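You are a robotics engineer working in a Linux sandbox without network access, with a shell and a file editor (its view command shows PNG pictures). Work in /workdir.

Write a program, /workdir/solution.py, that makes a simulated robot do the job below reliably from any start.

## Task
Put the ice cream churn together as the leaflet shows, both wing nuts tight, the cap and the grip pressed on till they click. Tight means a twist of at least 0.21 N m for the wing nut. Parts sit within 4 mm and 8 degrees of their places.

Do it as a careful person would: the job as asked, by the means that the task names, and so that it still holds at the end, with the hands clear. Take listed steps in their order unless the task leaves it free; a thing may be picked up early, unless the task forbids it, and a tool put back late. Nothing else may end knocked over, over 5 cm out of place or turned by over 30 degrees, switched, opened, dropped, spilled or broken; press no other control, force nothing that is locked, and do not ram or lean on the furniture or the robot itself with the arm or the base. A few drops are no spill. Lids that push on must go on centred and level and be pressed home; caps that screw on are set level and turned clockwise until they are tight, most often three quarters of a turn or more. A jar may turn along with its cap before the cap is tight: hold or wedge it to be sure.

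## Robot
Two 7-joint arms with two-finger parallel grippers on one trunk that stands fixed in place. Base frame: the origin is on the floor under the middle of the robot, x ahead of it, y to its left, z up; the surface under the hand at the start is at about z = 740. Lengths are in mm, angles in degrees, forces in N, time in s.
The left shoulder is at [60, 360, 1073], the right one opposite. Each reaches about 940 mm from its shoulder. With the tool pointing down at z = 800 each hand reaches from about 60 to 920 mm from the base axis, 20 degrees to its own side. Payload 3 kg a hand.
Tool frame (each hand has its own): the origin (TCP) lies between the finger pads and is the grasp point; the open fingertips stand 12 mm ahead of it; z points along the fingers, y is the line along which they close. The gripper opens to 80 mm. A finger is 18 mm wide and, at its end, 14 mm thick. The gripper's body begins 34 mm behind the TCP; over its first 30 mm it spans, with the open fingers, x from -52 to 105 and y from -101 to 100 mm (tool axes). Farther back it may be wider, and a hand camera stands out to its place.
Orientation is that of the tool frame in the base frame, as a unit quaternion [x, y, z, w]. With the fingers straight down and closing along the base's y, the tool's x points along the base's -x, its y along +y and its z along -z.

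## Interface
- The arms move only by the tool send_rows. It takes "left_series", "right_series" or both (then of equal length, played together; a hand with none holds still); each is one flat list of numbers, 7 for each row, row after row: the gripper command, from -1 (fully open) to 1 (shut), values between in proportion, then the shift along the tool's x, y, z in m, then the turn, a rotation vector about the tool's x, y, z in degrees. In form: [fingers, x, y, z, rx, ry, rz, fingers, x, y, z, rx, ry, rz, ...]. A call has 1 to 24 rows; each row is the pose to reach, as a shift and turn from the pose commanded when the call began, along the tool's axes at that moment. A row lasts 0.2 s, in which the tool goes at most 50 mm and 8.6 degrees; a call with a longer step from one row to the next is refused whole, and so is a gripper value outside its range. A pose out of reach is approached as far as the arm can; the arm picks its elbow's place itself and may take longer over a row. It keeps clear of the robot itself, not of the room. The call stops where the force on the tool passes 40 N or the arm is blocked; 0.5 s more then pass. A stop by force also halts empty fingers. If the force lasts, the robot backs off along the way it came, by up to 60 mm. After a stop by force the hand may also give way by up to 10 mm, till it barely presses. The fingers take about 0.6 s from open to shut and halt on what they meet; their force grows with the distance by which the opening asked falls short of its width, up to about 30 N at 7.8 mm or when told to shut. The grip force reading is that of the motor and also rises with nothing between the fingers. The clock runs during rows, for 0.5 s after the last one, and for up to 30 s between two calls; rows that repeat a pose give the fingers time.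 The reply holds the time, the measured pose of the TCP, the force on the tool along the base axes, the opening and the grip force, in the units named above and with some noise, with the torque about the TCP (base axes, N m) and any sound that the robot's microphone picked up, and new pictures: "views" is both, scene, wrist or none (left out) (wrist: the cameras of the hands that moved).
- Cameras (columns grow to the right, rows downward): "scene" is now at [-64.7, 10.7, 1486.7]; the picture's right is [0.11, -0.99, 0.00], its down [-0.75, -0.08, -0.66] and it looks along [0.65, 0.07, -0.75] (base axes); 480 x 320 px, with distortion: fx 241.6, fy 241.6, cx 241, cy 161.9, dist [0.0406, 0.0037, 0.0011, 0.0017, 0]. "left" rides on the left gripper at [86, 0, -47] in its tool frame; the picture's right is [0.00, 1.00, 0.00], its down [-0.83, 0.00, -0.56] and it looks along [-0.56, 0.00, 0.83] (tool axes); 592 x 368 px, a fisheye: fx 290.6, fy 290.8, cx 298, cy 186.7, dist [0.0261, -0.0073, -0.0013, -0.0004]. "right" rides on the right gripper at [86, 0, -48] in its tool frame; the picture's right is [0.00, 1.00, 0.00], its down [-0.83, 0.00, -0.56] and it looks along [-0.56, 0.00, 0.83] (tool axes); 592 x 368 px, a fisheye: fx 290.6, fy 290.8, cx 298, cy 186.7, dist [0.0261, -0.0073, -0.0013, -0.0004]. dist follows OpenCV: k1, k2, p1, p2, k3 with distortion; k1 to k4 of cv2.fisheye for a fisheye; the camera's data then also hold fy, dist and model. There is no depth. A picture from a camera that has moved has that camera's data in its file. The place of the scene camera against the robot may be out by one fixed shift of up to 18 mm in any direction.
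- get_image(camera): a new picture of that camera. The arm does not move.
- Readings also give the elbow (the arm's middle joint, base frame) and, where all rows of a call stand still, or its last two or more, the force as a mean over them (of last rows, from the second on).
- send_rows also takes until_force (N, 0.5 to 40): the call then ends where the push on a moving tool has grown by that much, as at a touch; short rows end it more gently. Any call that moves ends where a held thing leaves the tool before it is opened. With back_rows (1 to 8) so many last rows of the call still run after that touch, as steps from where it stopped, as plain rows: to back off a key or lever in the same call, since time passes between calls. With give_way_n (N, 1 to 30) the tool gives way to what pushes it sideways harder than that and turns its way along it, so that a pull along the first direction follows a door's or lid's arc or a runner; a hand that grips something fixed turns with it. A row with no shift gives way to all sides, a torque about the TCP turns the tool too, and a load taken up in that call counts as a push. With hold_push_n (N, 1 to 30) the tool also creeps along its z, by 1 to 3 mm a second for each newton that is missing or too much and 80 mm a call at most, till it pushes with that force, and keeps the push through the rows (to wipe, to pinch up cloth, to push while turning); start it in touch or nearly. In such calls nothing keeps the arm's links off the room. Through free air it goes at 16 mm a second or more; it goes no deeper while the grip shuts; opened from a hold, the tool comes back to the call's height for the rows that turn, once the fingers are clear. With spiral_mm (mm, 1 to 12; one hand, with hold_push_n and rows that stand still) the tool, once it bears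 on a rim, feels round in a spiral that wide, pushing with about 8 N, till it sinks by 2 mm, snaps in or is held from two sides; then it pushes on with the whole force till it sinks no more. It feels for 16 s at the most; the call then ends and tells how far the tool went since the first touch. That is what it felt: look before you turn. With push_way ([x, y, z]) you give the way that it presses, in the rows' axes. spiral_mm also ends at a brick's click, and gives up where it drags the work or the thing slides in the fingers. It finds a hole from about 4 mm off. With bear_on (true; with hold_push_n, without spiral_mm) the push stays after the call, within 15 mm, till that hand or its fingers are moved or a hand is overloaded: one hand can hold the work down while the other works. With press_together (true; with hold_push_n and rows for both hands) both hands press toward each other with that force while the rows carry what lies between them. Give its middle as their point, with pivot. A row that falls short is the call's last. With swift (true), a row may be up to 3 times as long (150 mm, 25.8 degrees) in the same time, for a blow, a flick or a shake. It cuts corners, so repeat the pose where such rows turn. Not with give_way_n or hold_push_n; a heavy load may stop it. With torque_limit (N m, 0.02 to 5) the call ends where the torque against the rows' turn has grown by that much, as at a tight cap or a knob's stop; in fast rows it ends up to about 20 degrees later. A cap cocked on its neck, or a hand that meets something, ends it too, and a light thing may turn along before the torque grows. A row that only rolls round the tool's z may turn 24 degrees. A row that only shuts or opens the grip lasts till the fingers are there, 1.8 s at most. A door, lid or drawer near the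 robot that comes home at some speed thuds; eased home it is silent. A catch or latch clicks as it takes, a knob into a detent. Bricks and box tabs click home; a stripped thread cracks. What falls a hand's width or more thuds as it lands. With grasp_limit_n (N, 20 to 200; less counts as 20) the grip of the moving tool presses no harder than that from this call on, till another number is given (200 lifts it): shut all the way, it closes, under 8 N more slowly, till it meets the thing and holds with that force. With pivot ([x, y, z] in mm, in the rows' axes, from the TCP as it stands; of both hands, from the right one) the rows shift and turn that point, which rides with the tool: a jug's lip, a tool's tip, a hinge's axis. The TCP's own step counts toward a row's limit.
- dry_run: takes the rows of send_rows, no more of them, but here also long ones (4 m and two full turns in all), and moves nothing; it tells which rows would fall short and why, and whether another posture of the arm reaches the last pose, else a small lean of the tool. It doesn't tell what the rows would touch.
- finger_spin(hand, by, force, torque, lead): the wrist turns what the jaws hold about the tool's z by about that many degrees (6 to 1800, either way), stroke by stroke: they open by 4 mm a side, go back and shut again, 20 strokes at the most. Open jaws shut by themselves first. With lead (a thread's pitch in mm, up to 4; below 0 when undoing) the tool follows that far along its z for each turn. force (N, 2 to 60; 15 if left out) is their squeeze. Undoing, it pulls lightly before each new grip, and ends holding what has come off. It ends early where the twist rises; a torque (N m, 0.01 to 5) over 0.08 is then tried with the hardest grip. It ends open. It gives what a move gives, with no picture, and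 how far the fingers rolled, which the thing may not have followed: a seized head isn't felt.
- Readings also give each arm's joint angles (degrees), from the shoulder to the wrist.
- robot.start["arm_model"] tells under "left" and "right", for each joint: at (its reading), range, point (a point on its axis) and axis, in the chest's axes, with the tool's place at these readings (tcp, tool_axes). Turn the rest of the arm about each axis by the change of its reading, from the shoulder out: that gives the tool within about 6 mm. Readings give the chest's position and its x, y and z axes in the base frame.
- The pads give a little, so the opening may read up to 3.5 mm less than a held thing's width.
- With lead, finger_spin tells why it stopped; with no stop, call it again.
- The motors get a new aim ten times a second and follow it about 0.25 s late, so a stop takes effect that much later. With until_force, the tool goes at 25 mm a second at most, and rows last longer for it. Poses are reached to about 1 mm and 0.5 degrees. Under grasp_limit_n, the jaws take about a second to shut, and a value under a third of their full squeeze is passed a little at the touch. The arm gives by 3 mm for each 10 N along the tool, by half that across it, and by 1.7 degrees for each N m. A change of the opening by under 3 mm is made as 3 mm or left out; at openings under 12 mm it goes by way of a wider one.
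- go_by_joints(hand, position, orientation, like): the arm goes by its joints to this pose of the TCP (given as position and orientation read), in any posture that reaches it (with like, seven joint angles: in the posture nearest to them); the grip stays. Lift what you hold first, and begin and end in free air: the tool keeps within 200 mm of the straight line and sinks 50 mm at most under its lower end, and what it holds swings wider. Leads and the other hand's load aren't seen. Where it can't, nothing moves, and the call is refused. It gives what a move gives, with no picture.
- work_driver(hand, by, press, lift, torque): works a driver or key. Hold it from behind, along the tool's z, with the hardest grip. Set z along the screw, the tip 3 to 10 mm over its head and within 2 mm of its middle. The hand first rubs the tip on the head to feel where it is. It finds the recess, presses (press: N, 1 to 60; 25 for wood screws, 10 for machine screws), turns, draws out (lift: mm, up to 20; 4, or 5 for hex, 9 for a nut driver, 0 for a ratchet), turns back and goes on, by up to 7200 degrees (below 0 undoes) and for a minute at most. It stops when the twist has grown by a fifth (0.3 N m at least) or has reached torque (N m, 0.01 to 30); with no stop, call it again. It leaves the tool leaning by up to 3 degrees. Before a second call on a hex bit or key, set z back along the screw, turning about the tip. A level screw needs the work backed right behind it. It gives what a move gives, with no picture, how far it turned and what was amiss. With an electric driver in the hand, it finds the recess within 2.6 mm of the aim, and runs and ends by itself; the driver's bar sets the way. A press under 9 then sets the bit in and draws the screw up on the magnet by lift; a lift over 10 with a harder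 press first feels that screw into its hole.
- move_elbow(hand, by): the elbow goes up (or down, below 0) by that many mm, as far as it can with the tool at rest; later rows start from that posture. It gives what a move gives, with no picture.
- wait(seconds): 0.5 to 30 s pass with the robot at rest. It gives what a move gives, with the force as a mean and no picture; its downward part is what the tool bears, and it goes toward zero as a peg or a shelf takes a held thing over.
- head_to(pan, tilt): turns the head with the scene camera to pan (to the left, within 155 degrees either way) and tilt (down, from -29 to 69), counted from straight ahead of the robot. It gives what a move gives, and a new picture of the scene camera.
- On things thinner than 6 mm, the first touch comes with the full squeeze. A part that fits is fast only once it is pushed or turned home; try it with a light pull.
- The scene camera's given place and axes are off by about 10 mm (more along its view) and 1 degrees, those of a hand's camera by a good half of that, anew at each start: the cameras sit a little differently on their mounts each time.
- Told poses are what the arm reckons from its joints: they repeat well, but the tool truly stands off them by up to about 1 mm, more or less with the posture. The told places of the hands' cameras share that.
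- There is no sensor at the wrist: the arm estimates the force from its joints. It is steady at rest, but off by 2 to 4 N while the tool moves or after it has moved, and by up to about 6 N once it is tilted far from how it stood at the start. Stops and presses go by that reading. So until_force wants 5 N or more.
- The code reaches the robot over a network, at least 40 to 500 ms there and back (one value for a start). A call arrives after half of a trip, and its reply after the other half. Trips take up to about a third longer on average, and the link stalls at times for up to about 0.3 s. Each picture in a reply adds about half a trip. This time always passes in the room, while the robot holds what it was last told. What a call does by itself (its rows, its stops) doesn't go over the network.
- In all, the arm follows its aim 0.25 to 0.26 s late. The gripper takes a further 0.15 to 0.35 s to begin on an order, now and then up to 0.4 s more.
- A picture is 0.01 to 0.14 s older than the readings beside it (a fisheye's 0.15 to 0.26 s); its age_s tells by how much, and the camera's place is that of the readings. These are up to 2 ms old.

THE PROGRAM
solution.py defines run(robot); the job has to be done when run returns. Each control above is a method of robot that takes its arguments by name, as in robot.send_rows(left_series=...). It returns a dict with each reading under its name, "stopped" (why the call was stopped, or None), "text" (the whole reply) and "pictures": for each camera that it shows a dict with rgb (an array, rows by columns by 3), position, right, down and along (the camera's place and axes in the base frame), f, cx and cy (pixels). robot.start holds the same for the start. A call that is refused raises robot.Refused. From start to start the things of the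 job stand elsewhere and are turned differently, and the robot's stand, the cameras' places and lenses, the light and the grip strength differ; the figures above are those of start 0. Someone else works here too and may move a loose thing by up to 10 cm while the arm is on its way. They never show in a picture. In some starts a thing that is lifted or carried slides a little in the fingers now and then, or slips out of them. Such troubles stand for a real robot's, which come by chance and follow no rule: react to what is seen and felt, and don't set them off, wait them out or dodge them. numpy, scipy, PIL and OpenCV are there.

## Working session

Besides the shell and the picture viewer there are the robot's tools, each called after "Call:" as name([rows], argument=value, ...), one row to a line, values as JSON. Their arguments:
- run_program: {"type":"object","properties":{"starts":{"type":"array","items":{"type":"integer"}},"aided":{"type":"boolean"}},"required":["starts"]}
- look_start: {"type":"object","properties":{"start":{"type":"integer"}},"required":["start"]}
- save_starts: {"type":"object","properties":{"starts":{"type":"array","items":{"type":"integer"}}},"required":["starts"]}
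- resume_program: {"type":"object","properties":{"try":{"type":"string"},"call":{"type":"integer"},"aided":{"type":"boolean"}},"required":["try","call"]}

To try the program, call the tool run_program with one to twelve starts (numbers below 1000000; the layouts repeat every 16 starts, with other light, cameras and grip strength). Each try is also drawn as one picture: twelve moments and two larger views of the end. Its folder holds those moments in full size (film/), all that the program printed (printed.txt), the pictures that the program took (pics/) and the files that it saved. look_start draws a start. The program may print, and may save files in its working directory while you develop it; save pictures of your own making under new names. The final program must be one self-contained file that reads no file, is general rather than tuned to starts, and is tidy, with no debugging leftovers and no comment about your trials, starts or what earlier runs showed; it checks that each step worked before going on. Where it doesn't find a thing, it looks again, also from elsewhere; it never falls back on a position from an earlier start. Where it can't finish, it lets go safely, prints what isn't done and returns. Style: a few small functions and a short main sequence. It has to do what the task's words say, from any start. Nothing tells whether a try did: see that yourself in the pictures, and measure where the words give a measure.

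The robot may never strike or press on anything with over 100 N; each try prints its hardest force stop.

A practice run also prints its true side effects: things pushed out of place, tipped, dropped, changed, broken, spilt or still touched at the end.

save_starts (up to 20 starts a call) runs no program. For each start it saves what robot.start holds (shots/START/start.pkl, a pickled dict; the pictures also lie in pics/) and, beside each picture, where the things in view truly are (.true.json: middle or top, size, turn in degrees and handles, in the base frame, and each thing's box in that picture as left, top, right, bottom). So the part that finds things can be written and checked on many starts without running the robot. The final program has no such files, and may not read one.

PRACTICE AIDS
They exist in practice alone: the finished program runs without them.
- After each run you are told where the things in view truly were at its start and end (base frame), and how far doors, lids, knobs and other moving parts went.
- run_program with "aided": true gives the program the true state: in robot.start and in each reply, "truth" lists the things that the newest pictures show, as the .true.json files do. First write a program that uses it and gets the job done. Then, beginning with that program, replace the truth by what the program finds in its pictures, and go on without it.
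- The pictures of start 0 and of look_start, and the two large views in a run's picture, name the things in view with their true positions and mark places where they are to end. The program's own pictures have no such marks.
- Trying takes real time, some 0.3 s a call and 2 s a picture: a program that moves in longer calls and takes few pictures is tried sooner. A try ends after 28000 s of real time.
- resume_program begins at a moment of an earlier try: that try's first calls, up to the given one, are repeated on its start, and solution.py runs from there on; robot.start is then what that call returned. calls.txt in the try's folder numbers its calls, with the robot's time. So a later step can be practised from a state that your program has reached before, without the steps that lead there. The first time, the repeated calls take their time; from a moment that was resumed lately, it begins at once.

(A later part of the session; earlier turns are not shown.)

```bash
cd /workdir/dev && cat src/c_shapes.py src/d_vision.py
```

```text
# ---------------------------------------------------------------- models of the parts

def stencil(loops):
    """A test for whether 2D points lie well inside an outline; further loops are holes in it."""
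    low = np.min(loops[0], axis=0) - 1
    size = np.ceil((np.max(loops[0], axis=0) + 1 - low) * 5).astype(int)
    mask = np.zeros(size[::-1], np.uint8)
    cv2.fillPoly(mask, [np.round((np.array(loop) - low) * 5).astype(np.int32) for loop in loops], 1)
    mask = cv2.erode(mask, np.ones((5, 5), np.uint8)).astype(bool)

    def inside(u, v):
        i = np.clip((u - low[0]) * 5 + 0.5, 0, size[0] - 1).astype(int)
        return mask[np.clip((v - low[1]) * 5 + 0.5, 0, size[1] - 1).astype(int), i]
    return inside


def spread(a, b, step):
    """Points about a step apart between two others."""
    n = max(1, round(np.linalg.norm(np.subtract(b, a)) / step))
    return a + ((np.arange(n) + 0.5) / n)[:, None] * np.subtract(b, a)


def edge(a, b, normal1, normal2, step):
    """Rows of point, tangent and the normals of both faces along a straight edge."""
    tangent = np.subtract(b, a) / np.linalg.norm(np.subtract(b, a))
    return [[p, tangent, normal1, normal2] for p in spread(a, b, step)]


def lathe(outline, step, x=0.0):
    """A turned solid; the outline of (radius, height) corners runs anticlockwise."""
    corners = np.array([[r, 0, z] for r, z in outline], float)
    runs = np.roll(corners, -1, axis=0) - corners
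    normals = np.c_[runs[:, 2], runs[:, 1], -runs[:, 0]] / np.linalg.norm(runs, axis=1)[:, None]
    rows = []
    for i, corner in enumerate(corners):
        ring = np.array([corner, [0, 1, 0], normals[i - 1], normals[i]])
        count = max(12, round(2 * math.pi * corner[0] / step)) if corner[0] > 0 else 0
        rows += [apply(pose(yaw=360 * k / count), ring) for k in range(count)]
        if normals[i][0] > 0.3:
            sides = [apply(pose(yaw=a), normals[i]) for a in (-5, 5)]
            seam = np.array(edge(corner, corner + runs[i], *sides, step))
            rows += [row for a in range(0, 360, 10) for row in apply(pose(yaw=a), seam)]
    rows = np.array(rows)
    rows[:, 0, 0] += x
    flat = stencil([outline + [(-r, z) for r, z in outline[::-1]]] if outline[0][0] == 0 else [outline])
    return rows, lambda p: flat(np.hypot(p[..., 0] - x, p[..., 1]), p[..., 2])


def prism(loops, bottom, top, step, frame=np.eye(4)):
    """An extruded solid; the first loop runs anticlockwise, and so do the holes that follow it."""
    rows = []
    for k, loop in enumerate(loops):
        corners = np.c_[loop, np.zeros(len(loop))]
        runs = np.roll(corners, -1, axis=0) - corners
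        normals = np.cross(runs, UP) / np.linalg.norm(runs, axis=1)[:, None] * (-1 if k else 1)
        for i, corner in enumerate(corners):
            for z, face in ((bottom, -UP), (top, UP)):
                rows += edge(corner + z * UP, corner + runs[i] + z * UP, normals[i], face, step)
            rows += edge(corner + bottom * UP, corner + top * UP, normals[i - 1], normals[i], step)
    rows = np.array(rows) @ frame[:3, :3].T
    rows[:, 0] += frame[:3, 3]
    flat, back = stencil(loops), inverse(frame)

    def inside(points):
        p = apply(back, points)
        return flat(p[..., 0], p[..., 1]) & (p[..., 2] > bottom + 0.3) & (p[..., 2] < top - 0.3)
    return rows, inside


def disc(radius, x=0.0, count=24):
    return [(x + radius * math.cos(a), radius * math.sin(a)) for a in np.arange(count) * 2 * math.pi / count]


def oblong(x0, x1, half):
    return [(x0, -half), (x1, -half), (x1, half), (x0, half)]


def pin(radius, bottom, top, x=0.0):
    return lathe([(0, bottom), (radius, bottom), (radius, top - 0.8), (radius - 0.8, top), (0, top)], 1.5, x)


class Shape:
    """A rigid part: the edges that a camera can see, and the room that it takes.

    It looks the same after a turn by period (0 if it is round). Its colour shows all over its
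    upper side or, while it stands, just at the spots given. An open frame shows these however it lies.
    One that is hollow shows its dark inside there as well.
    """

    def __init__(self, *solids, colour=None, period=0, spots=None, open_frame=False, hollow=False):
        self.paint, self.period, self.open_frame, self.hollow = colour, period, open_frame, hollow
        self.tests = [inside for _, inside in solids]
        self.pieces = [rows[:, 0] for rows, _ in solids]
        self.points, self.tangents, *self.normals = np.concatenate([rows for rows, _ in solids]).swapaxes(0, 1)
        self.crease = (self.normals[0] * self.normals[1]).sum(1) < 0.75
        self.low, self.high = self.points.min(0), self.points.max(0)
        self.middle = (self.low + self.high) / 2
        self.radius = float(np.linalg.norm(self.points - self.middle, axis=1).max())
        cloud = np.random.default_rng(0).uniform(self.low, self.high, (20000, 3))
        cloud = cloud[self.inside(cloud)]
        self.filling, self.top_spots = cloud[:400], cloud[:80] if spots is None else np.array(spots)
        points = np.r_[self.points, cloud]
        self.bulk = points[np.unique(np.round(points / 6), axis=0, return_index=True)[1]]

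    def inside(self, points):
        return np.any([test(points) for test in self.tests], axis=0)

    def colour(self, T):
        """The colours that the part shows from above when it is at T."""
        return (self.paint, BLACK) if self.hollow and lean(T) < 30 else self.paint

    def spots(self, T):
        """Where the part's colour shows when it is at T."""
        if lean(T) < 30 or self.open_frame:
            return apply(T, self.top_spots)
        heights = self.filling @ T[2, :3]
        return apply(T, self.filling[np.argsort(heights < heights.max() - 20, kind="stable")[:80]])

    def aligned(self, T, like):
        """The pose that looks just as T does and is turned the least from another."""
        R = T[:3, :3].T @ like[:3, :3]
        angle = bearing([R[0, 0] + R[1, 1], R[1, 0] - R[0, 1]])
        return T @ pose(yaw=angle - (wrap(angle, self.period) if self.period else 0))

    def hides(self, T, points, eye):
        """Which points the part, standing at T, hides from the eye."""
        start = apply(inverse(T), points)
        way = apply(inverse(T), eye) - start
        length = np.linalg.norm(way, axis=1)
        way /= length[:, None]
        with np.errstate(divide="ignore", invalid="ignore"):
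            ends = np.sort([(self.low - start) / way, (self.high - start) / way], axis=0)
        near, far = np.maximum(ends[0].max(1), 0.5), np.minimum(ends[1].min(1), length)
        hidden = far > near
        depth = near[hidden, None] + (far - near)[hidden, None] * np.linspace(0, 1, 36) ** 1.5
        hidden[hidden] = self.inside(start[hidden, None] + depth[..., None] * way[hidden, None]).any(1)
        return hidden

    def edges(self, T, eye, others=()):
        """The points and tangents of the edges in sight, and which of them are outlines."""
        to_eye = apply(inverse(T), eye) - self.points
        first, second = ((n * to_eye).sum(1) > 0 for n in self.normals)
        outline = first != second
        keep = np.flatnonzero(outline | (self.crease & first))
        for shape, at in [(self, T), *others]:
            keep = keep[~shape.hides(at, apply(T, self.points[keep]), eye)]
        return apply(T, self.points[keep]), self.tangents[keep] @ T[:3, :3].T, outline[keep]


class Group:
    """Shapes that move as one with the first of them."""

    def __init__(self, placed):
        first, T = placed[0]
        self.middle, self.aligned = first.middle, first.aligned
        self.members = [(shape, inverse(T) @ at) for shape, at in placed]

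    def edges(self, T, eye, others=()):
        placed = [(shape, T @ at) for shape, at in self.members]
        found = [shape.edges(at, eye, [*others, *placed[:i], *placed[i + 1:]]) for i, (shape, at) in enumerate(placed)]
        return [np.concatenate(column) for column in zip(*found)]


# A colour is a range of hue, of saturation and of brightness, all measured against the table's.
OAK = ((-57, -29), (0.28, 9), (-9, 9))
BEECH = ((-64, -24), (0.15, 0.55), (-9, 9))
BRASS = ((-82, -53), (0.25, 9), (-9, 9))
RED = ((-10, 34), (0.25, 9), (-9, 9))
BLUE = ((97, 165), (0.2, 9), (-9, 9))
STEEL = ((42, 86), (0.11, 0.35), (-9, 9))
CREAM = ((15, 92), (0.06, 0.25), (-0.5, 9))
WHITE = ((25, 112), (0.08, 0.3), (0.0, 9))
BLACK = ((-180, 180), (0, 0.35), (-9, -0.5))

STUD = 95.0
CRANK_PIN = 58.0
WING = [(5.5, 2), (12.9, 5.1), (16.4, 14.2), (14.7, 19.5), (9.4, 20), (4.5, 9.8)]
PADDLE = [oblong(4, 35, 38), *([(x, y + middle) for x, y in oblong(5.6, 28.4, 13)] for middle in (-17, 17))]
BAR = [(112, -11), (112, 11), (20, 22), (-20, 22), (-112, 11), (-112, -11), (-20, -22), (20, -22)]
ARM = [(10, 8.9), (10, -8.9)] + [(60.3 + y, -x) for x, y in disc(8.9, count=12)[:7]]

TUB = Shape(
    lathe([(0, 0), (72, 0), (82, 124.5), (73, 124.5), (63.7, 14), (0, 14)], 7),
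    lathe([(43, 13), (47.2, 13), (47.2, 24.5), (43, 24.5)], 7),
    *(prism([oblong(80.2, 108, 12)], 135.5, 138.7, 4, pose(yaw=yaw)) for yaw in (0, 180)),
    *(pin(3, 138, 164, x) for x in (-STUD, STUD)),
    colour=OAK, period=180, spots=[(x, y, 124) for r in (40, 75) for x, y in disc(r)])
CAN = Shape(lathe([(0, 0), (40, 0), (40, 105), (37, 105), (37, 4), (0, 4)], 5),
            colour=STEEL, hollow=True, spots=[(x, y, 104) for r in (15, 33) for x, y in disc(r)])
DASHER = Shape(
    lathe([(0, 0), (6, 0), (6, 141), (0, 141)], 4), prism([oblong(-3.9, 3.9, 3.9)], 140, 160, 2), pin(3, 159, 168),
    *(prism(PADDLE, -2, 2, 5, pose(z=38, yaw=yaw) @ turn([90, 0, 0])) for yaw in (0, 90, 180, 270)),
    colour=CREAM, period=90, open_frame=True,
    spots=[r * heading(yaw) + z * UP for yaw in (0, 90, 180, 270) for r in (11, 18, 25, 32) for z in (4, 38, 72)])
LID = Shape(lathe([(6.2, 0), (36, 0), (36, 6), (43, 6), (43, 10), (13, 10), (13, 24), (6.2, 24)], 3), colour=BLUE)
YOKE = Shape(prism([BAR, disc(10.5), disc(3.6, STUD, 12), disc(3.6, -STUD, 12)], 0, 12, 4), colour=RED, period=180)
NUT = Shape(lathe([(3.3, 0), (7.9, 0), (6.1, 13), (3.3, 13)], 1.5),
            *(prism([WING], -1.6, 1.6, 1.5, pose(yaw=yaw) @ turn([90, 0, 0])) for yaw in (0, 180)),
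            colour=BRASS, period=180)
BUSH = Shape(lathe([(6.2, 0), (10, 0), (10, 12), (16, 12), (16, 20), (6.2, 20)], 2),
             colour=WHITE, spots=[(x, y, 20) for r in (9, 14) for x, y in disc(r)])
CRANK = Shape(prism([disc(12.9, count=36), oblong(-4.2, 4.2, 4.2)], 0, 18, 2), prism([ARM], 0, 8, 3),
              pin(4, 7, 38, CRANK_PIN), colour=RED, period=360)
CAP = Shape(lathe([(0, 0), (10, 0), (10, 13), (6, 17), (0, 17)], 1.5), colour=BLACK)
GRIP = Shape(lathe([(4.5, 0), (8.9, 0), (12.5, 12), (12.5, 36.4), (10, 40), (0.1, 40), (0.1, 31), (4.5, 31)], 2),
             colour=BEECH)


# ---------------------------------------------------------------- measuring in pictures

FINGER = [[(x, y, z) for x in (-9, 9) for y in (0, 14) for z in (-6, 12)],
          [(x, y, z) for x in (-10, 10) for y, z in ((8, -6), (15, -6), (14, -40), (28, -40), (27, -24))]]
FINE = (5, 3, 2, 1.5, 1.5)

Match = collections.namedtuple("Match", "pose merit")


def best(matches):
    """The match with the most merit, or the first of several."""
    return max(matches, key=lambda match: match.merit)


class View:
    """A picture from a hand's fisheye camera, with the hand's state at that moment."""

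    def __init__(self, picture, hand):
        self.hand, self.tool, self.width = hand, hand.pose, hand.width
        self.load = [(hand.load.shape, hand.load.pose)] if hand.load else []
        self.rgb = picture["rgb"]
        self.image = cv2.GaussianBlur(np.sqrt(self.rgb.astype(np.float32) + 8) * 16, (0, 0), 0.6)
        self.told = np.eye(4)
        axes = np.array([picture["right"], picture["down"], picture["along"]]).T
        self.told[:3, :3], self.told[:3, 3] = Rotation.from_matrix(axes).as_matrix(), picture["position"]
        self.focal = np.array([picture["f"], picture["fy"]])
        self.centre = np.array([picture["cx"], picture["cy"]])
        self.lens = np.r_[picture["dist"][::-1], 1]
        self.cache = {}

    def cached(self, name, make):
        """Something worked out once; what depends on the camera's place, anew when that is known better."""
        key = (name, self.hand.mount.tobytes() if name in ("camera", "open") else None)
        if key not in self.cache:
            self.cache[key] = make()
        return self.cache[key]

    @property
    def camera(self):
        mount = self.hand.mount
        return self.cached("camera", lambda: self.told @ pose(*mount[:3]) @ turn(mount[3:]))

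    @property
    def eye(self):
        return self.camera[:3, 3]

    def project(self, points):
        """The pixels at which points show."""
        p = (points - self.eye) @ self.camera[:3, :3]
        r = np.hypot(p[..., 0], p[..., 1]) + 1e-9
        angle = np.arctan2(r, p[..., 2])
        return p[..., :2] * (angle * np.polyval(self.lens, angle ** 2) / r)[..., None] * self.focal + self.centre

    def shift(self, points):
        """How the points' pixels change with a shift along each base axis."""
        pixels = self.project(points + 0.1 * np.eye(4, 3)[:, None])
        return (pixels[:3] - pixels[3]).transpose(1, 2, 0) / 0.1

    def open_mask(self):
        """The pixels that are neither at the border nor behind a finger."""
        rows, columns = np.indices(self.rgb.shape[:2])
        mask = (np.hypot(columns - self.centre[0], rows - self.centre[1]) < 1.07 * self.focal[0]).astype(np.uint8)
        for piece, side in itertools.product(FINGER, (-1, 1)):
            corners = (np.array(piece) + [0, self.width / 2, 0]) * [1, side, 1]
            cv2.fillConvexPoly(mask, cv2.convexHull(self.project(apply(self.tool, corners)).astype(np.int32)), 0)
        return cv2.erode(mask, np.ones((7, 7), np.uint8), borderValue=0)

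    def shows(self, pixels):
        return pick(self.cached("open", self.open_mask), pixels, cv2.INTER_NEAREST) > 0

    def tint(self):
        """Each pixel's red and blue against its green, as one complex number, and its brightness."""
        logs = np.log(cv2.GaussianBlur(self.rgb.astype(np.float32), (0, 0), 0.8) + 6)
        return logs[..., 0] - logs[..., 1] + 1j * (logs[..., 2] - logs[..., 1]), logs.mean(2)

    def colours(self):
        """Hue, saturation and brightness against the table's. Wide burnt-out areas get the saturation of GLARE."""
        (tint, light), burnt = self.tint(), self.rgb[..., 1] > 249
        if self.hand.table_tint is None:
            shown = tint[(self.open_mask() > 0) & ~burnt]
            self.hand.table_tint = complex(np.median(shown.real), np.median(shown.imag))
        tint -= self.hand.table_tint
        table = (abs(tint) < 0.05).astype(np.float32) + 1e-4
        around = cv2.blur(light * table, (81, 81)) / cv2.blur(table, (81, 81))
        glare = burnt & (cv2.blur(burnt.astype(np.float32), (81, 81)) > 0.35)
        return np.dstack([np.angle(tint, deg=True), np.where(glare, -1, abs(tint)), light - around]).astype(np.float32)

    def painted(self, colour):
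        """1 at the pixels of a colour, or of one of several, and 0 elsewhere."""
        ranges = np.reshape(colour, (-1, 3, 2)).astype(float)
        masks = (cv2.inRange(self.cached("colours", self.colours), *bounds.T) for bounds in ranges)
        return self.cached(colour, lambda: np.max(list(masks), axis=0) / np.float32(255))

    def outline(self, shape, T):
        """0 at the pixels that a thing covers, 1 elsewhere."""
        mask = np.ones(self.rgb.shape[:2], np.uint8)
        for points in (apply(T, piece) for piece in shape.pieces):
            ahead = points[(points - self.eye) @ self.camera[:3, 2] > 0]
            if len(ahead):
                hull = cv2.convexHull(np.round(self.project(ahead)).astype(np.int32))
                cv2.polylines(cv2.fillConvexPoly(mask, hull, 0), [hull], True, 0, 3)
        return mask

    def uncovered(self, others):
        """1 at the pixels in sight that none of these things covers, 0 elsewhere."""
        masks = [self.cached(T.tobytes(), lambda: self.outline(shape, T)) for shape, T in [*others, *self.load]]
        return np.min([self.cached("open", self.open_mask), *masks], axis=0)

    def slopes(self):
        """Each pixel's structure tensor, summed over the colours."""
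        dx, dy = (cv2.Sobel(self.image, cv2.CV_32F, *order, scale=0.125) for order in ((1, 0), (0, 1)))
        return np.dstack([(dx * dx).sum(2), (dx * dy).sum(2), (dy * dy).sum(2)])

    def edges(self, shape, T, others=()):
        """A model's visible edges: points, pixels, normals in the picture, and the pixels' change with a shift."""
        points, tangents, outline = shape.edges(T, self.eye, [*others, *(o for o in self.load if o[0] is not shape)])
        pixels = self.project(points)
        keep = self.shows(pixels)
        points, tangents, outline, pixels = points[keep], tangents[keep], outline[keep], pixels[keep]
        shift = self.shift(points)
        along = np.einsum("nij,nj->ni", shift, tangents)
        normals = along[:, ::-1] * [-1, 1] / (np.linalg.norm(along, axis=1)[:, None] + 1e-9)
        return points, pixels, normals, shift, np.where(outline, 1.0, 0.4)

    def support(self, pixels, normals):
        """From 0 to 1, how clearly the picture has an edge with these normals at these pixels."""
        xx, xy, yy = np.moveaxis(pick(self.cached("slopes", self.slopes), pixels), -1, 0)
        square = xx * normals[..., 0] ** 2 + 2 * xy * normals[..., 0] * normals[..., 1] + yy * normals[..., 1] ** 2
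        slope = np.sqrt(np.maximum(square - 3 * (xx + yy - square), 0))
        return slope * slope / (slope * slope + 4 * slope + 30)

    def nearest_edges(self, pixels, normals, reach):
        """How far along its normal each pixel is from an edge in the picture, and how clear that edge is."""
        steps = np.arange(-reach - 1, reach + 1.01, 0.25)
        lines = pixels[:, None] + steps[:, None] * normals[:, None]
        aside = normals[:, None, ::-1] * [-1, 1]
        profile = sum(pick(self.image, lines + k * aside, cv2.INTER_CUBIC) for k in (-0.8, 0, 0.8)) / 3
        slope = np.linalg.norm(profile[:, 4:] - profile[:, :-4], axis=2)
        before, here, after, steps = slope[:, :-2], slope[:, 1:-1], slope[:, 2:], steps[3:-3]
        merit = ((here >= before) & (here > after)) * np.sqrt(here) * np.exp(-(steps / reach) ** 2)
        peak = (np.arange(len(pixels)), merit.argmax(1))
        bend = np.minimum(before[peak] - 2 * here[peak] + after[peak], -1e-6)
        offset = steps[peak[1]] + np.clip(0.125 * (before[peak] - after[peak]) / bend, -0.2, 0.2)
        return offset, (merit[peak] > 0) * np.clip((here[peak] - 2.5) / 8, 0, 1)


def pick(image, pixels, way=cv2.INTER_LINEAR):
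    """An image's values at an array of pixels."""
    if pixels.size == 0:
        return np.zeros(pixels.shape[:-1] + image.shape[2:], image.dtype)
    grid = pixels.astype(np.float32).reshape(-1, *pixels.shape[-2:])
    return cv2.remap(image, grid, None, way).reshape(pixels.shape[:-1] + image.shape[2:])


def slide(poses, span, steps, score, plane=np.eye(3)[:2]):
    """Slides each pose within a plane to where it scores best. Returns them, the best first."""
    line = np.linspace(-span, span, 2 * steps + 1)
    shifts = np.array(list(itertools.product(line, line))) @ plane
    scores = [score(T, shifts) for T in poses]
    return [pose(*shifts[scores[i].argmax()]) @ poses[i] for i in np.argsort(-np.max(scores, axis=1))]


def match_colour(shape, poses, views, span, steps=8):
    """Slides the poses to where the pictures show most of the shape's colour."""
    def score(T, shifts):
        spots = shape.spots(T) + shifts[:, None]
        return sum(pick(view.painted(shape.colour(T)), view.project(spots)).mean(1) for view in views)
    return slide(poses, span, steps, score)


def match_edges(shape, poses, views, span, others=(), steps=8, **options):
    """Slides the poses to where the pictures show most of the shape's edges."""
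    def score(T, shifts):
        total, count = np.zeros(len(shifts)), 10.0
        for view in views:
            _, pixels, normals, shift, weight = view.edges(shape, T, others)
            total += view.support(pixels + (shift @ shifts.T).transpose(2, 0, 1), normals) @ weight
            count += weight.sum()
        return total / count
    return slide(poses, span, steps, score, **options)


def fit(shape, T, views, doubt, others=(), reaches=(3, 2, 1.5, 1.5), frame=np.eye(4), mount_doubt=None):
    """Fits a model's pose to the edges in the pictures. The match's merit is the share of edges that agree.

    doubt is how far the pose may be off: a shift along and a turn about the axes of frame. With
    mount_doubt the camera's place on its hand is fitted too.
    """
    doubt = np.r_[doubt, np.zeros(6) if mount_doubt is None else mount_doubt] + 1e-4
    total, agreed, R = np.zeros(12), 0.0, frame[:3, :3]
    for reach in reaches:
        middle, rows = apply(T, shape.middle), []
        for view in views:
            points, pixels, normals, shift, weight = view.edges(shape, T, others)
            offset, clear = view.nearest_edges(pixels, normals, reach)
            along, axes = np.einsum("ni,nij->nj", normals, shift), view.camera[:3, :3]
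            rows.append(np.c_[along @ R, np.radians(np.cross(points - middle, along)) @ R, -along @ axes,
                              -np.radians(np.cross(points - view.eye, along)) @ axes, offset, clear, weight])
        rows = np.concatenate(rows)
        J, (offset, clear, weight) = rows[:, :12], rows[:, 12:].T
        step = np.zeros(12)
        for _ in range(8):
            trust = 4 * clear * weight / (1 + ((offset - J @ step) / (0.4 * reach)) ** 2) ** 2
            weighted = J.T * trust
            step = np.linalg.solve(weighted @ J + np.diag(doubt ** -2), weighted @ offset - total / doubt ** 2)
        total += step
        T = pose(*R @ step[:3]) @ about(middle, turn(R @ step[3:6])) @ T
        if mount_doubt is not None:
            views[0].hand.mount = views[0].hand.mount + step[6:]
        agreed = float((clear * weight)[abs(offset - J @ step) < 0.7].sum() / (weight.sum() + 5))
    return Match(T, agreed)


def snap(shape, T, views, doubt, others=(), frame=np.eye(4)):
    """The better of two fits: to the nearest edges, and to the strong ones farther off."""
    near = fit(shape, T, views, doubt, others, frame=frame)
    far = fit(shape, T, views, doubt, others, (14, 10, 7, 4, 3, 2, 1.5), frame)
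    match = far if far.merit > near.merit + 0.02 else near
    return Match(shape.aligned(match.pose, T), match.merit)


def calibrate(T, views):
    """Finds where a camera sits on its hand from pictures of the tub. Returns the match for the tub."""
    hand, rows, places = views[0].hand, [np.c_[np.zeros((3, 2)), np.eye(3) / 30]], [np.zeros(3)]
    for view in views:
        seen = match_edges(TUB, [raised(T, dz) for dz in range(-20, 21, 4)], [view], 24, steps=14)[0]
        seen = fit(TUB, seen, [view], [3, 3, 3, 0.5, 0.5, 3]).pose
        rows.append(np.c_[np.eye(3)[:, :2], -view.camera[:3, :3]])
        places.append(seen[:3, 3] - TABLE * UP)
    x, y, *shift = np.linalg.lstsq(np.concatenate(rows), np.concatenate(places), rcond=None)[0]
    hand.mount = hand.mount + np.r_[shift, 0, 0, 0]
    T = match_edges(TUB, [pose(x, y, TABLE, yaw) for yaw in range(0, 180, 2)], views[:3], 2, steps=1)[0]
    return fit(TUB, T, views, [3, 3, 0, 0, 0, 2], reaches=(4, 3, 3, 2, 2, 1.5, 1.5), mount_doubt=[3] * 3 + [0.8] * 3)
```

```bash
cd /workdir/dev && cat src/e_find.py src/f_bench.py
```

```text
# ---------------------------------------------------------------- finding things on the table

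CELL = 4.0
GRID = np.stack(np.meshgrid(np.arange(240, 1100, CELL), np.arange(-700, 800, CELL), [0.0], indexing="ij"), -1)[:, :, 0]
BARE = ((-180, 180), (0, 0.075), (-9, 9))
GLARE = ((-180, 180), (-1, -1), (-9, 9))
NO_MATCH = Match(None, 0.0)


def coverage(views, colour, z, others=()):
    """For each cell of a level, how many pictures show the colour there and how many show the cell."""
    painted, shown = np.zeros(GRID.shape[:2]), np.zeros(GRID.shape[:2])
    for view in views:
        pixels = view.project(GRID + z * UP)
        seen = pick(view.uncovered(others), pixels)
        painted += seen * pick(view.painted(colour), pixels)
        shown += seen
    return painted, shown


def patches(shape, rest, views, region, others=(), count=8):
    """The middles of the strongest patches of a shape's colour within a region of the grid."""
    spots = shape.spots(rest)
    z, size = spots[:, 2].mean(), spots[:, :2].std(0).mean()
    painted, shown = coverage(views, shape.colour(rest), z, others)
    inner, outer = (cv2.GaussianBlur(painted / (shown + 0.5), (0, 0), k * size / CELL) for k in (1, 2.5))
    heat = inner - 1.2 * outer
    heat *= region & (heat == cv2.dilate(heat, np.ones((3, 3))))
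    found, least = [], max(0.12 * heat.max(), 0.015)
    while len(found) < count and heat.max() > least:
        found.append(GRID.reshape(-1, 3)[heat.argmax()] + z * UP)
        heat[np.linalg.norm(GRID[..., :2] - found[-1][:2], axis=2) < 3 * size + 8] = 0
    return found


def resting(shape, T):
    """A shape's pose when it rests on the table turned as in T, with its spots over the origin."""
    x, y, _ = shape.spots(T).mean(0)
    return pose(-x, -y, TABLE - (shape.points @ T[2, :3]).min() - T[2, 3]) @ T


def best_views(views, point, radius, others, count=3):
    """The nearest pictures that show a point and its surroundings, without glare if that can be had."""
    def distance(view):
        pixels = view.project(point + np.array([(x, y, 0) for x, y in disc(0.7 * radius)]))
        shown, glare = (pick(mask, pixels).mean() for mask in (view.uncovered(others), view.painted(GLARE)))
        return np.linalg.norm(view.eye - point) + 1000 * max(0.9 - shown, 0) + 200 * glare
    ranked = sorted(views, key=distance)[:count]
    return [view for view in ranked if distance(view) < 1.6 * distance(ranked[0])]


def colour_share(shape, T, views, others=()):
    """How much of the part has its colour, where it is in sight, and how much of it is in sight."""
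    pixels = [view.project(shape.spots(T)) for view in views]
    seen = np.array([pick(view.uncovered(others), p) for view, p in zip(views, pixels)])
    painted = np.array([pick(view.painted(shape.colour(T)), p) for view, p in zip(views, pixels)])
    return float((seen * painted).sum() / (seen.sum() + 1)), float(seen.mean())


def rest_fit(shape, T, views, others, shaded=False):
    """Fits a part that rests on the table. The match's merit, from 0 to 1, is for both edges and colour.

    If the part may turn its shaded side to the camera, clear edges make up for its colour.
    """
    T, agreed = snap(shape, T, views, [4, 4, 0.3, 0, 0, 5], others)
    share, shown = colour_share(shape, T, views, others)
    return Match(T, math.sqrt(agreed * max(share, min(1.4 * agreed, 0.9) * shaded) * min(1, shown / 0.5)))


def fit_patch(shape, rest, point, views, others):
    """The best match for a part that rests in this way at a patch of its colour."""
    near = best_views(views, point, shape.radius, others)
    if np.linalg.norm(near[0].eye - point) > 680:
        return NO_MATCH
    turns = np.arange(0, 360 if abs(rest[2, 2]) < 0.99 else shape.period or 1, np.clip(400 / shape.radius, 4, 12))
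    poses = match_colour(shape, [pose(*point[:2], 0, yaw) @ rest for yaw in turns], near, 6 + shape.radius / 3)
    poses = match_edges(shape, poses[:10], near, max(4, shape.radius / 8), others)
    T, agreed = best(fit(shape, T, near, [3, 3, 0.3, 0, 0, 5], others, (4, 3, 2)) for T in poses[:3])
    either_way = [T, about(shape.spots(T).mean(0), pose(yaw=180)) @ T] if shape.open_frame else [T]
    return best(rest_fit(shape, T, near, others) for T in either_way) if agreed > 0.15 else NO_MATCH


def locate(shape, rests, views, region, others=()):
    """The best match for a shape that rests on the table in one of these ways."""
    matches, rests = [NO_MATCH], [resting(shape, rest) for rest in rests]
    for points in itertools.zip_longest(*(patches(shape, rest, views, region, others) for rest in rests)):
        matches += [fit_patch(shape, rest, at, views, others) for rest, at in zip(rests, points) if at is not None]
        if best(matches).merit > 0.7:
            break
    return best(matches)


def mouth_shown(can, views, others):
    """Above 0 if the pictures show the can's dark inside at the end where this pose has its mouth, else below 0."""
    def brightness(view, points):
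        pixels = view.project(points)
        return pick(view.tint()[1], pixels)[pick(view.uncovered(others), pixels) > 0]

    around, score = apply(can, CAN.middle) * [1, 1, 0] + [(x, y, TABLE) for x, y in disc(95)], 0.0
    for view, (z, way) in itertools.product(views, ((104, 1), (0, -1))):
        end = apply(can, [(x, y, z) for r in (10, 25) for x, y in disc(r)])
        facing = way * can[:3, 2] @ (view.eye - end[0]) / np.linalg.norm(view.eye - end[0])
        inner, outer = brightness(view, end), brightness(view, around)
        if facing > 0.2 and len(inner) > 20 and len(outer) > 5:
            score += way * facing * (np.median(outer) - np.percentile(inner, 15) - 0.68)
    return score


def label_shown(tub, views):
    """Above 0 if the pictures show the pale label on the tub's -y side, below 0 if they show oak there."""
    angles, score = np.array([-52, -46, -40, -18, -9, 0, 9, 18, 40, 46, 52]), 0.0
    wall = apply(tub, [[77 * heading(a - 90) + z * UP for z in (50, 60, 70)] for a in angles])
    for view in views:
        facing = -tub[:3, 1] @ (view.eye - wall[5, 1]) / np.linalg.norm(view.eye - wall[5, 1])
        if facing > 0.1 and view.shows(view.project(wall)).all():
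            red = pick(view.tint()[0].real, view.project(wall)).mean(1)
            score += facing ** 2 * np.clip(np.median(red[abs(angles) > 30]) - np.median(red[3:8]) - 0.08, -0.08, 0.08)
    return score


def table_top(views, tub):
    """The cells of the table that nothing big stands on, the tub aside."""
    (painted, shown), (glare, _) = (coverage(views, colour, TABLE) for colour in (BARE, GLARE))
    bare = painted + 0.27 * glare > 0.25 * np.maximum(shown, 1)
    bare |= np.linalg.norm(GRID[..., :2] - tub[:2, 3], axis=2) < 120
    bare = cv2.morphologyEx(bare.astype(np.uint8), cv2.MORPH_OPEN, np.ones((3, 3)))
    outline = max(cv2.findContours(bare, cv2.RETR_EXTERNAL, cv2.CHAIN_APPROX_NONE)[0], key=cv2.contourArea)
    top = cv2.fillPoly(np.zeros_like(bare), [outline], 1)
    return cv2.morphologyEx(top, cv2.MORPH_CLOSE, cv2.getStructuringElement(cv2.MORPH_ELLIPSE, (25, 25))) > 0


# ---------------------------------------------------------------- the parts, and keeping clear of them

WRIST = np.array([[(-52, -52, -85), (52, 52, 90)]])
ROUGH, SLANTED = 60.0, 120.0
ALL_ROUND = range(0, 360, 15)

Hold = collections.namedtuple("Hold", "point way width cost", defaults=[0.0])


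class Part:
    """One thing of the job.

    Each hold is a point for the pads, the way they close there and the width between them; a ROUGH
    one only serves to move the part about, and so does a SLANTED one, for which the hand may lean to
    its side. bite is how far the pads reach below that point. rests are the ways in which the part is
    laid out on a table, tumbles those in which it may lie after a fall. Let go at a lean under topples,
    it doesn't fall back upside down. While it is put in its place, the tool's pitch keeps within pitches.
    """

    def __init__(self, name, shape, holds, bite, rests=(np.eye(4),), tumbles=(), topples=110, pitches=(-90, 90)):
        self.name, self.shape, self.holds, self.bite, self.pitches = name, shape, holds, bite, pitches
        self.rests, self.tumbles, self.topples = list(rests), list(tumbles), topples
        self.pose, self.fitted, self.fell, self.misses = None, False, False, []

    def ways(self):
        """The ways in which the part may now lie on the table."""
        return self.rests + self.tumbles * self.fell

    def lose(self):
        """Notes that the part is no longer where it was, and may have fallen."""
        self.pose, self.fitted, self.fell = None, False, True


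def across(z, width, yaws=ALL_ROUND, cost=0.0, x=0.0):
    """Holds right across a part at a height."""
    return [Hold(np.array([x, 0, z]), heading(yaw), width, cost) for yaw in yaws]


def by_wall(radius, z, width):
    """Holds with one finger inside a hollow part."""
    return [Hold(radius * heading(yaw) + z * UP, way * heading(yaw), width) for yaw in ALL_ROUND for way in (1, -1)]


def astride(offset, z, width):
    """Holds a little off the middle of a round part that is as wide as the fingers open."""
    return [Hold(offset * heading(yaw + 90) + z * UP, way * heading(yaw), width, ROUGH)
            for yaw in ALL_ROUND for way in (1, -1)]


def gripper_boxes(width):
    """The gripper as boxes in the tool frame, each given by two corners; the fingertips come first."""
    finger = np.array([[(-9, 0, -6), (9, 14, 12)], [(-10, 8, -15), (10, 21, -6)], [(-10, 10, -34), (10, 28, -15)]])
    pair = np.sort(np.stack([(finger + [0, width / 2, 0]) * [1, side, 1] for side in (1, -1)], 1), axis=2)
    return np.r_[pair.reshape(-1, 2, 3), [[(-22, -101, -110), (22, 101, -34)], [(-52, -17, -83), (-22, 17, -44)],
                                          [(22, -15, -100), (93, 15, -42)], [(93, -15, -100), (111, 15, -55)]]]


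def gap(T, boxes, points):
    """The least distance from boxes that ride on a pose to the points."""
    near = apply(inverse(T), points[abs(points - T[:3, 3]).max(1) < 200])
    beyond = np.maximum(boxes[:, None, 0] - near, near - boxes[:, None, 1]).clip(0)
    return math.sqrt((beyond ** 2).sum(2).min(initial=3600))


def lowest(T, boxes):
    """The height of each box's lowest corner."""
    return T[2, 3] + (boxes * T[2, :3]).min(1).sum(1)


class Bench:
    """What is known about the table and the things on it."""

    def __init__(self, robot):
        upright, lying, over = tipped(0), tipped(90), tipped(180)
        brackets = [across(z, 24, (90, 270), cost, x) for x in (-100, 100) for z, cost in ((130.5, 0), (141, ROUGH))]
        shaft = across(151, 8, range(0, 360, 90)) + across(130, 12, range(45, 360, 90), ROUGH)
        shaft += across(130, 12, [*range(22, 360, 90), *range(68, 360, 90)], SLANTED)
        waist = [across(8.5, 44, (90, 270), 2 * abs(x), x) for x in (0, -20, 20)]
        wings = across(15, 33, (0, 180))
        hub = across(14, 26, (90, 270)) + across(14, 26, (60, 120, 240, 300), 30) + across(19, 26, (0, 180), ROUGH)
        self.tub = Part("tub", TUB, sum(brackets, []), 9)
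        self.can = Part("can", CAN, by_wall(38.5, 97, 3) + astride(6, 94, 80) + astride(6, 11, 80), 9, tumbles=[lying])
        self.dasher = Part("dasher", DASHER, shaft, 7, tumbles=[tipped(90, 45), lying])
        self.lid = Part("lid", LID, across(21.5, 26) + across(0.3, 72, cost=ROUGH), 4, tumbles=[over], topples=82)
        self.yoke = Part("yoke", YOKE, sum(waist, []), 4, pitches=(-90, 12))
        self.nuts = [Part("wing nut", NUT, wings, 6, [tipped(100), upright], pitches=(-5, 5)) for _ in range(2)]
        self.bush = Part("bush", BUSH, across(16.5, 32), 3.5, tumbles=[over, tipped(63), lying])
        self.crank = Part("crank", CRANK, hub + across(29, 8, ANY_YAW, ROUGH, CRANK_PIN), 5,
                          tumbles=[tipped(90, -4), tipped(90, 184), tipped(161, 90)])
        self.cap = Part("cap", CAP, across(8, 20), 5, tumbles=[lying, tipped(135), over])
        self.grip = Part("grip", GRIP, across(28, 25), 9, [lying, upright], [over])
        self.parts = [self.tub, self.lid, self.yoke, self.crank, self.can, *self.nuts, self.grip, self.bush,
                      self.dasher, self.cap]
        self.hands = [Hand(robot, "left"), Hand(robot, "right")]
        self.top, self.walls = np.ones(GRID.shape[:2], bool), np.zeros((0, 3))

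    def map_table(self, views):
        """Finds the free table top. What bounds it at the back is a wall, but the wide leaflet leans back."""
        top = table_top(views, self.tub.pose).astype(np.uint8)
        reach = np.min([np.linalg.norm(GRID[..., :2] - hand.chain.shoulder[:2], axis=2) for hand in self.hands], axis=0)
        self.top = (cv2.erode(top, np.ones((9, 9)), borderValue=0) > 0) & (reach < 950)
        foot = GRID[(top > cv2.erode(top, np.ones((3, 3)))) & (GRID[..., 0] > 650)][::2]
        standing = (top == 0) & (abs(GRID[..., 0] - 830) < 180) & (abs(GRID[..., 1]) < 560)
        slope = np.zeros(len(foot))
        for _, y, width, _ in cv2.connectedComponentsWithStats(standing.astype(np.uint8))[2][1:, [1, 0, 2, 3]]:
            if width * CELL > 300:
                slope[abs(foot[:, 1] - GRID[0, y + width // 2, 1]) < width * CELL / 2 + 10] = math.tan(math.radians(24))
        self.walls = np.concatenate([foot + np.outer(slope, [z, 0, 0]) + (TABLE + z) * UP for z in range(0, 281, 14)])

    def churn(self):
        """The tub and all that is fitted to it."""
        return [self.tub, *(part for part in self.parts if part.fitted)]

    def move_churn(self, T):
        """Notes a new pose for the tub, and so for all that is fitted to it."""
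        motion, self.tub.pose = T @ inverse(self.tub.pose), T
        for part in self.churn()[1:]:
            part.pose = motion @ part.pose

    def clicks(self):
        """How many snap fits were heard to take, less those heard to spring off."""
        return sum(hand.clicks for hand in self.hands)

    def others(self, *parts):
        """The shapes and poses of all that is known, but for these parts and those in a hand."""
        parts = [*parts, *(hand.load for hand in self.hands)]
        return [(p.shape, p.pose) for p in self.parts if p.pose is not None and p not in parts]

    def obstacles(self, *parts):
        """Points all over the walls and the things that others() gives."""
        return np.concatenate([self.walls] + [apply(T, shape.bulk) for shape, T in self.others(*parts)])


def posture(hand, T, points):
    """The arm's leeway at a tool pose: degrees from its limits or its distance from the points or the table."""
    if np.linalg.norm(apply(T, [0, 0, -250]) - hand.chain.shoulder) > 860:
        return 0.0
    q = hand.chain.solve(T)
    if q is None:
        return 0.0
    balls = hand.chain.balls(q)
    return min(hand.chain.slack(q), (cdist(balls, points).min(initial=200) - 52) / 2, balls[:, 2].min() - 52 - TABLE)


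def backed(T, distance):
    """A tool pose drawn back along the fingers."""
    return T @ pose(z=-distance)


def route(hand, goal, points):
    """Waypoints up, round the shoulder and down to a goal, above all that is in the way. A load stays low."""
    shoulder, far = hand.chain.shoulder, apart(hand.pose, goal) > 80
    ends = np.array([[np.hypot(*(T[:2, 3] - shoulder[:2])), bearing(T[:3, 3] - shoulder),
                      hand.chain.yaw(T), yaw_pitch(T)[1], math.degrees(math.asin(T[2, 1]))] for T in (hand.pose, goal)])
    count = 1 + math.ceil(max(apart(hand.pose, goal) / 30, abs(ends[1, 2:] - ends[0, 2:]).max() / 14, 1))
    path = [tool_at(*(shoulder + radius * heading(azimuth))[:2], min(hand.pose[2, 3], goal[2, 3]), *angles)
            for radius, azimuth, *angles in np.linspace(*ends, count)]
    bodies = [(np.eye(4), gripper_boxes(max(hand.width, hand.jaws))), (pose(z=-200), WRIST)]
    if hand.load:
        bodies.append((hand.grasp, np.array([[hand.load.shape.low, hand.load.shape.high]])))

    def rise(T):
        under = min(lowest(T @ at, boxes).min() for at, boxes in bodies)
        rises = np.arange(0, max(1040 - under, 1), 10)
        blocked = [dz for dz in rises if under + dz < TABLE + 10
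                   or min(gap(raised(T, dz) @ at, boxes, points) for at, boxes in bodies) < 14]
        least = max(blocked, default=-10) + 10
        wished = (TABLE + 25 if hand.load else 940) - under if far else 0
        choices = sorted(rises[rises >= least][::2], key=lambda dz: abs(dz - wished))
        return next((dz for dz in choices if posture(hand, raised(T, dz), points) > 10), least)

    rises = maximum_filter1d([rise(T) for T in path], 3)
    if not hand.load:
        rises = np.maximum(rises, np.linspace(hand.pose[2, 3], goal[2, 3], count) - path[0][2, 3])
    rises = np.minimum(np.maximum.accumulate(rises), np.maximum.accumulate(rises[::-1])[::-1])
    return [raised(T, dz) for T, dz in zip(path, rises)] + [goal]


def travel(bench, hand, goal):
    """Takes a hand to a pose, with the other one out of its way."""
    for other in bench.hands:
        if other is not hand:
            park(bench, other)
    travel_alone(bench, hand, goal)


def travel_alone(bench, hand, goal):
    """Takes a hand to a pose. If its posture keeps it from there, it unwinds the arm and sets out anew."""
    for _ in range(2):
        stopped = hand.follow(route(hand, goal, bench.obstacles()), step=20 if hand.load else 40)
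        if stopped:
            break
        if np.linalg.norm(hand.pose[:3, 3] - goal[:3, 3]) < 5 and hand.joints[5] > 0:
            hand.lift_elbow()
            return
        hand.move(raised(hand.pose, 1100 - hand.pose[2, 3]))
        hand.unwind(parked(hand))
    raise Failed(f"the {hand.side} hand did not arrive ({stopped})")


def parked(hand):
    return tool_at(350, hand.chain.sign * 510, 1100)


def park(bench, hand):
    """Takes a hand out of the way, and there brings its elbow up again."""
    if apart(hand.pose, parked(hand)) > 20:
        travel_alone(bench, hand, parked(hand))
        if abs(hand.joints[2]) > 25:
            hand.unwind(parked(hand))


def handiest(bench, poses):
    """The hand and the one of these tool poses that leave enough leeway and take the least moving."""
    points = bench.obstacles()

    def merit(option):
        hand, T = option
        turning = abs(hand.chain.yaw(T) - hand.chain.yaw(hand.pose))
        return min(posture(hand, T, points), 25) - apart(hand.pose, T) / 200 - turning / 60
    return max(itertools.product(bench.hands, poses), key=merit)
```

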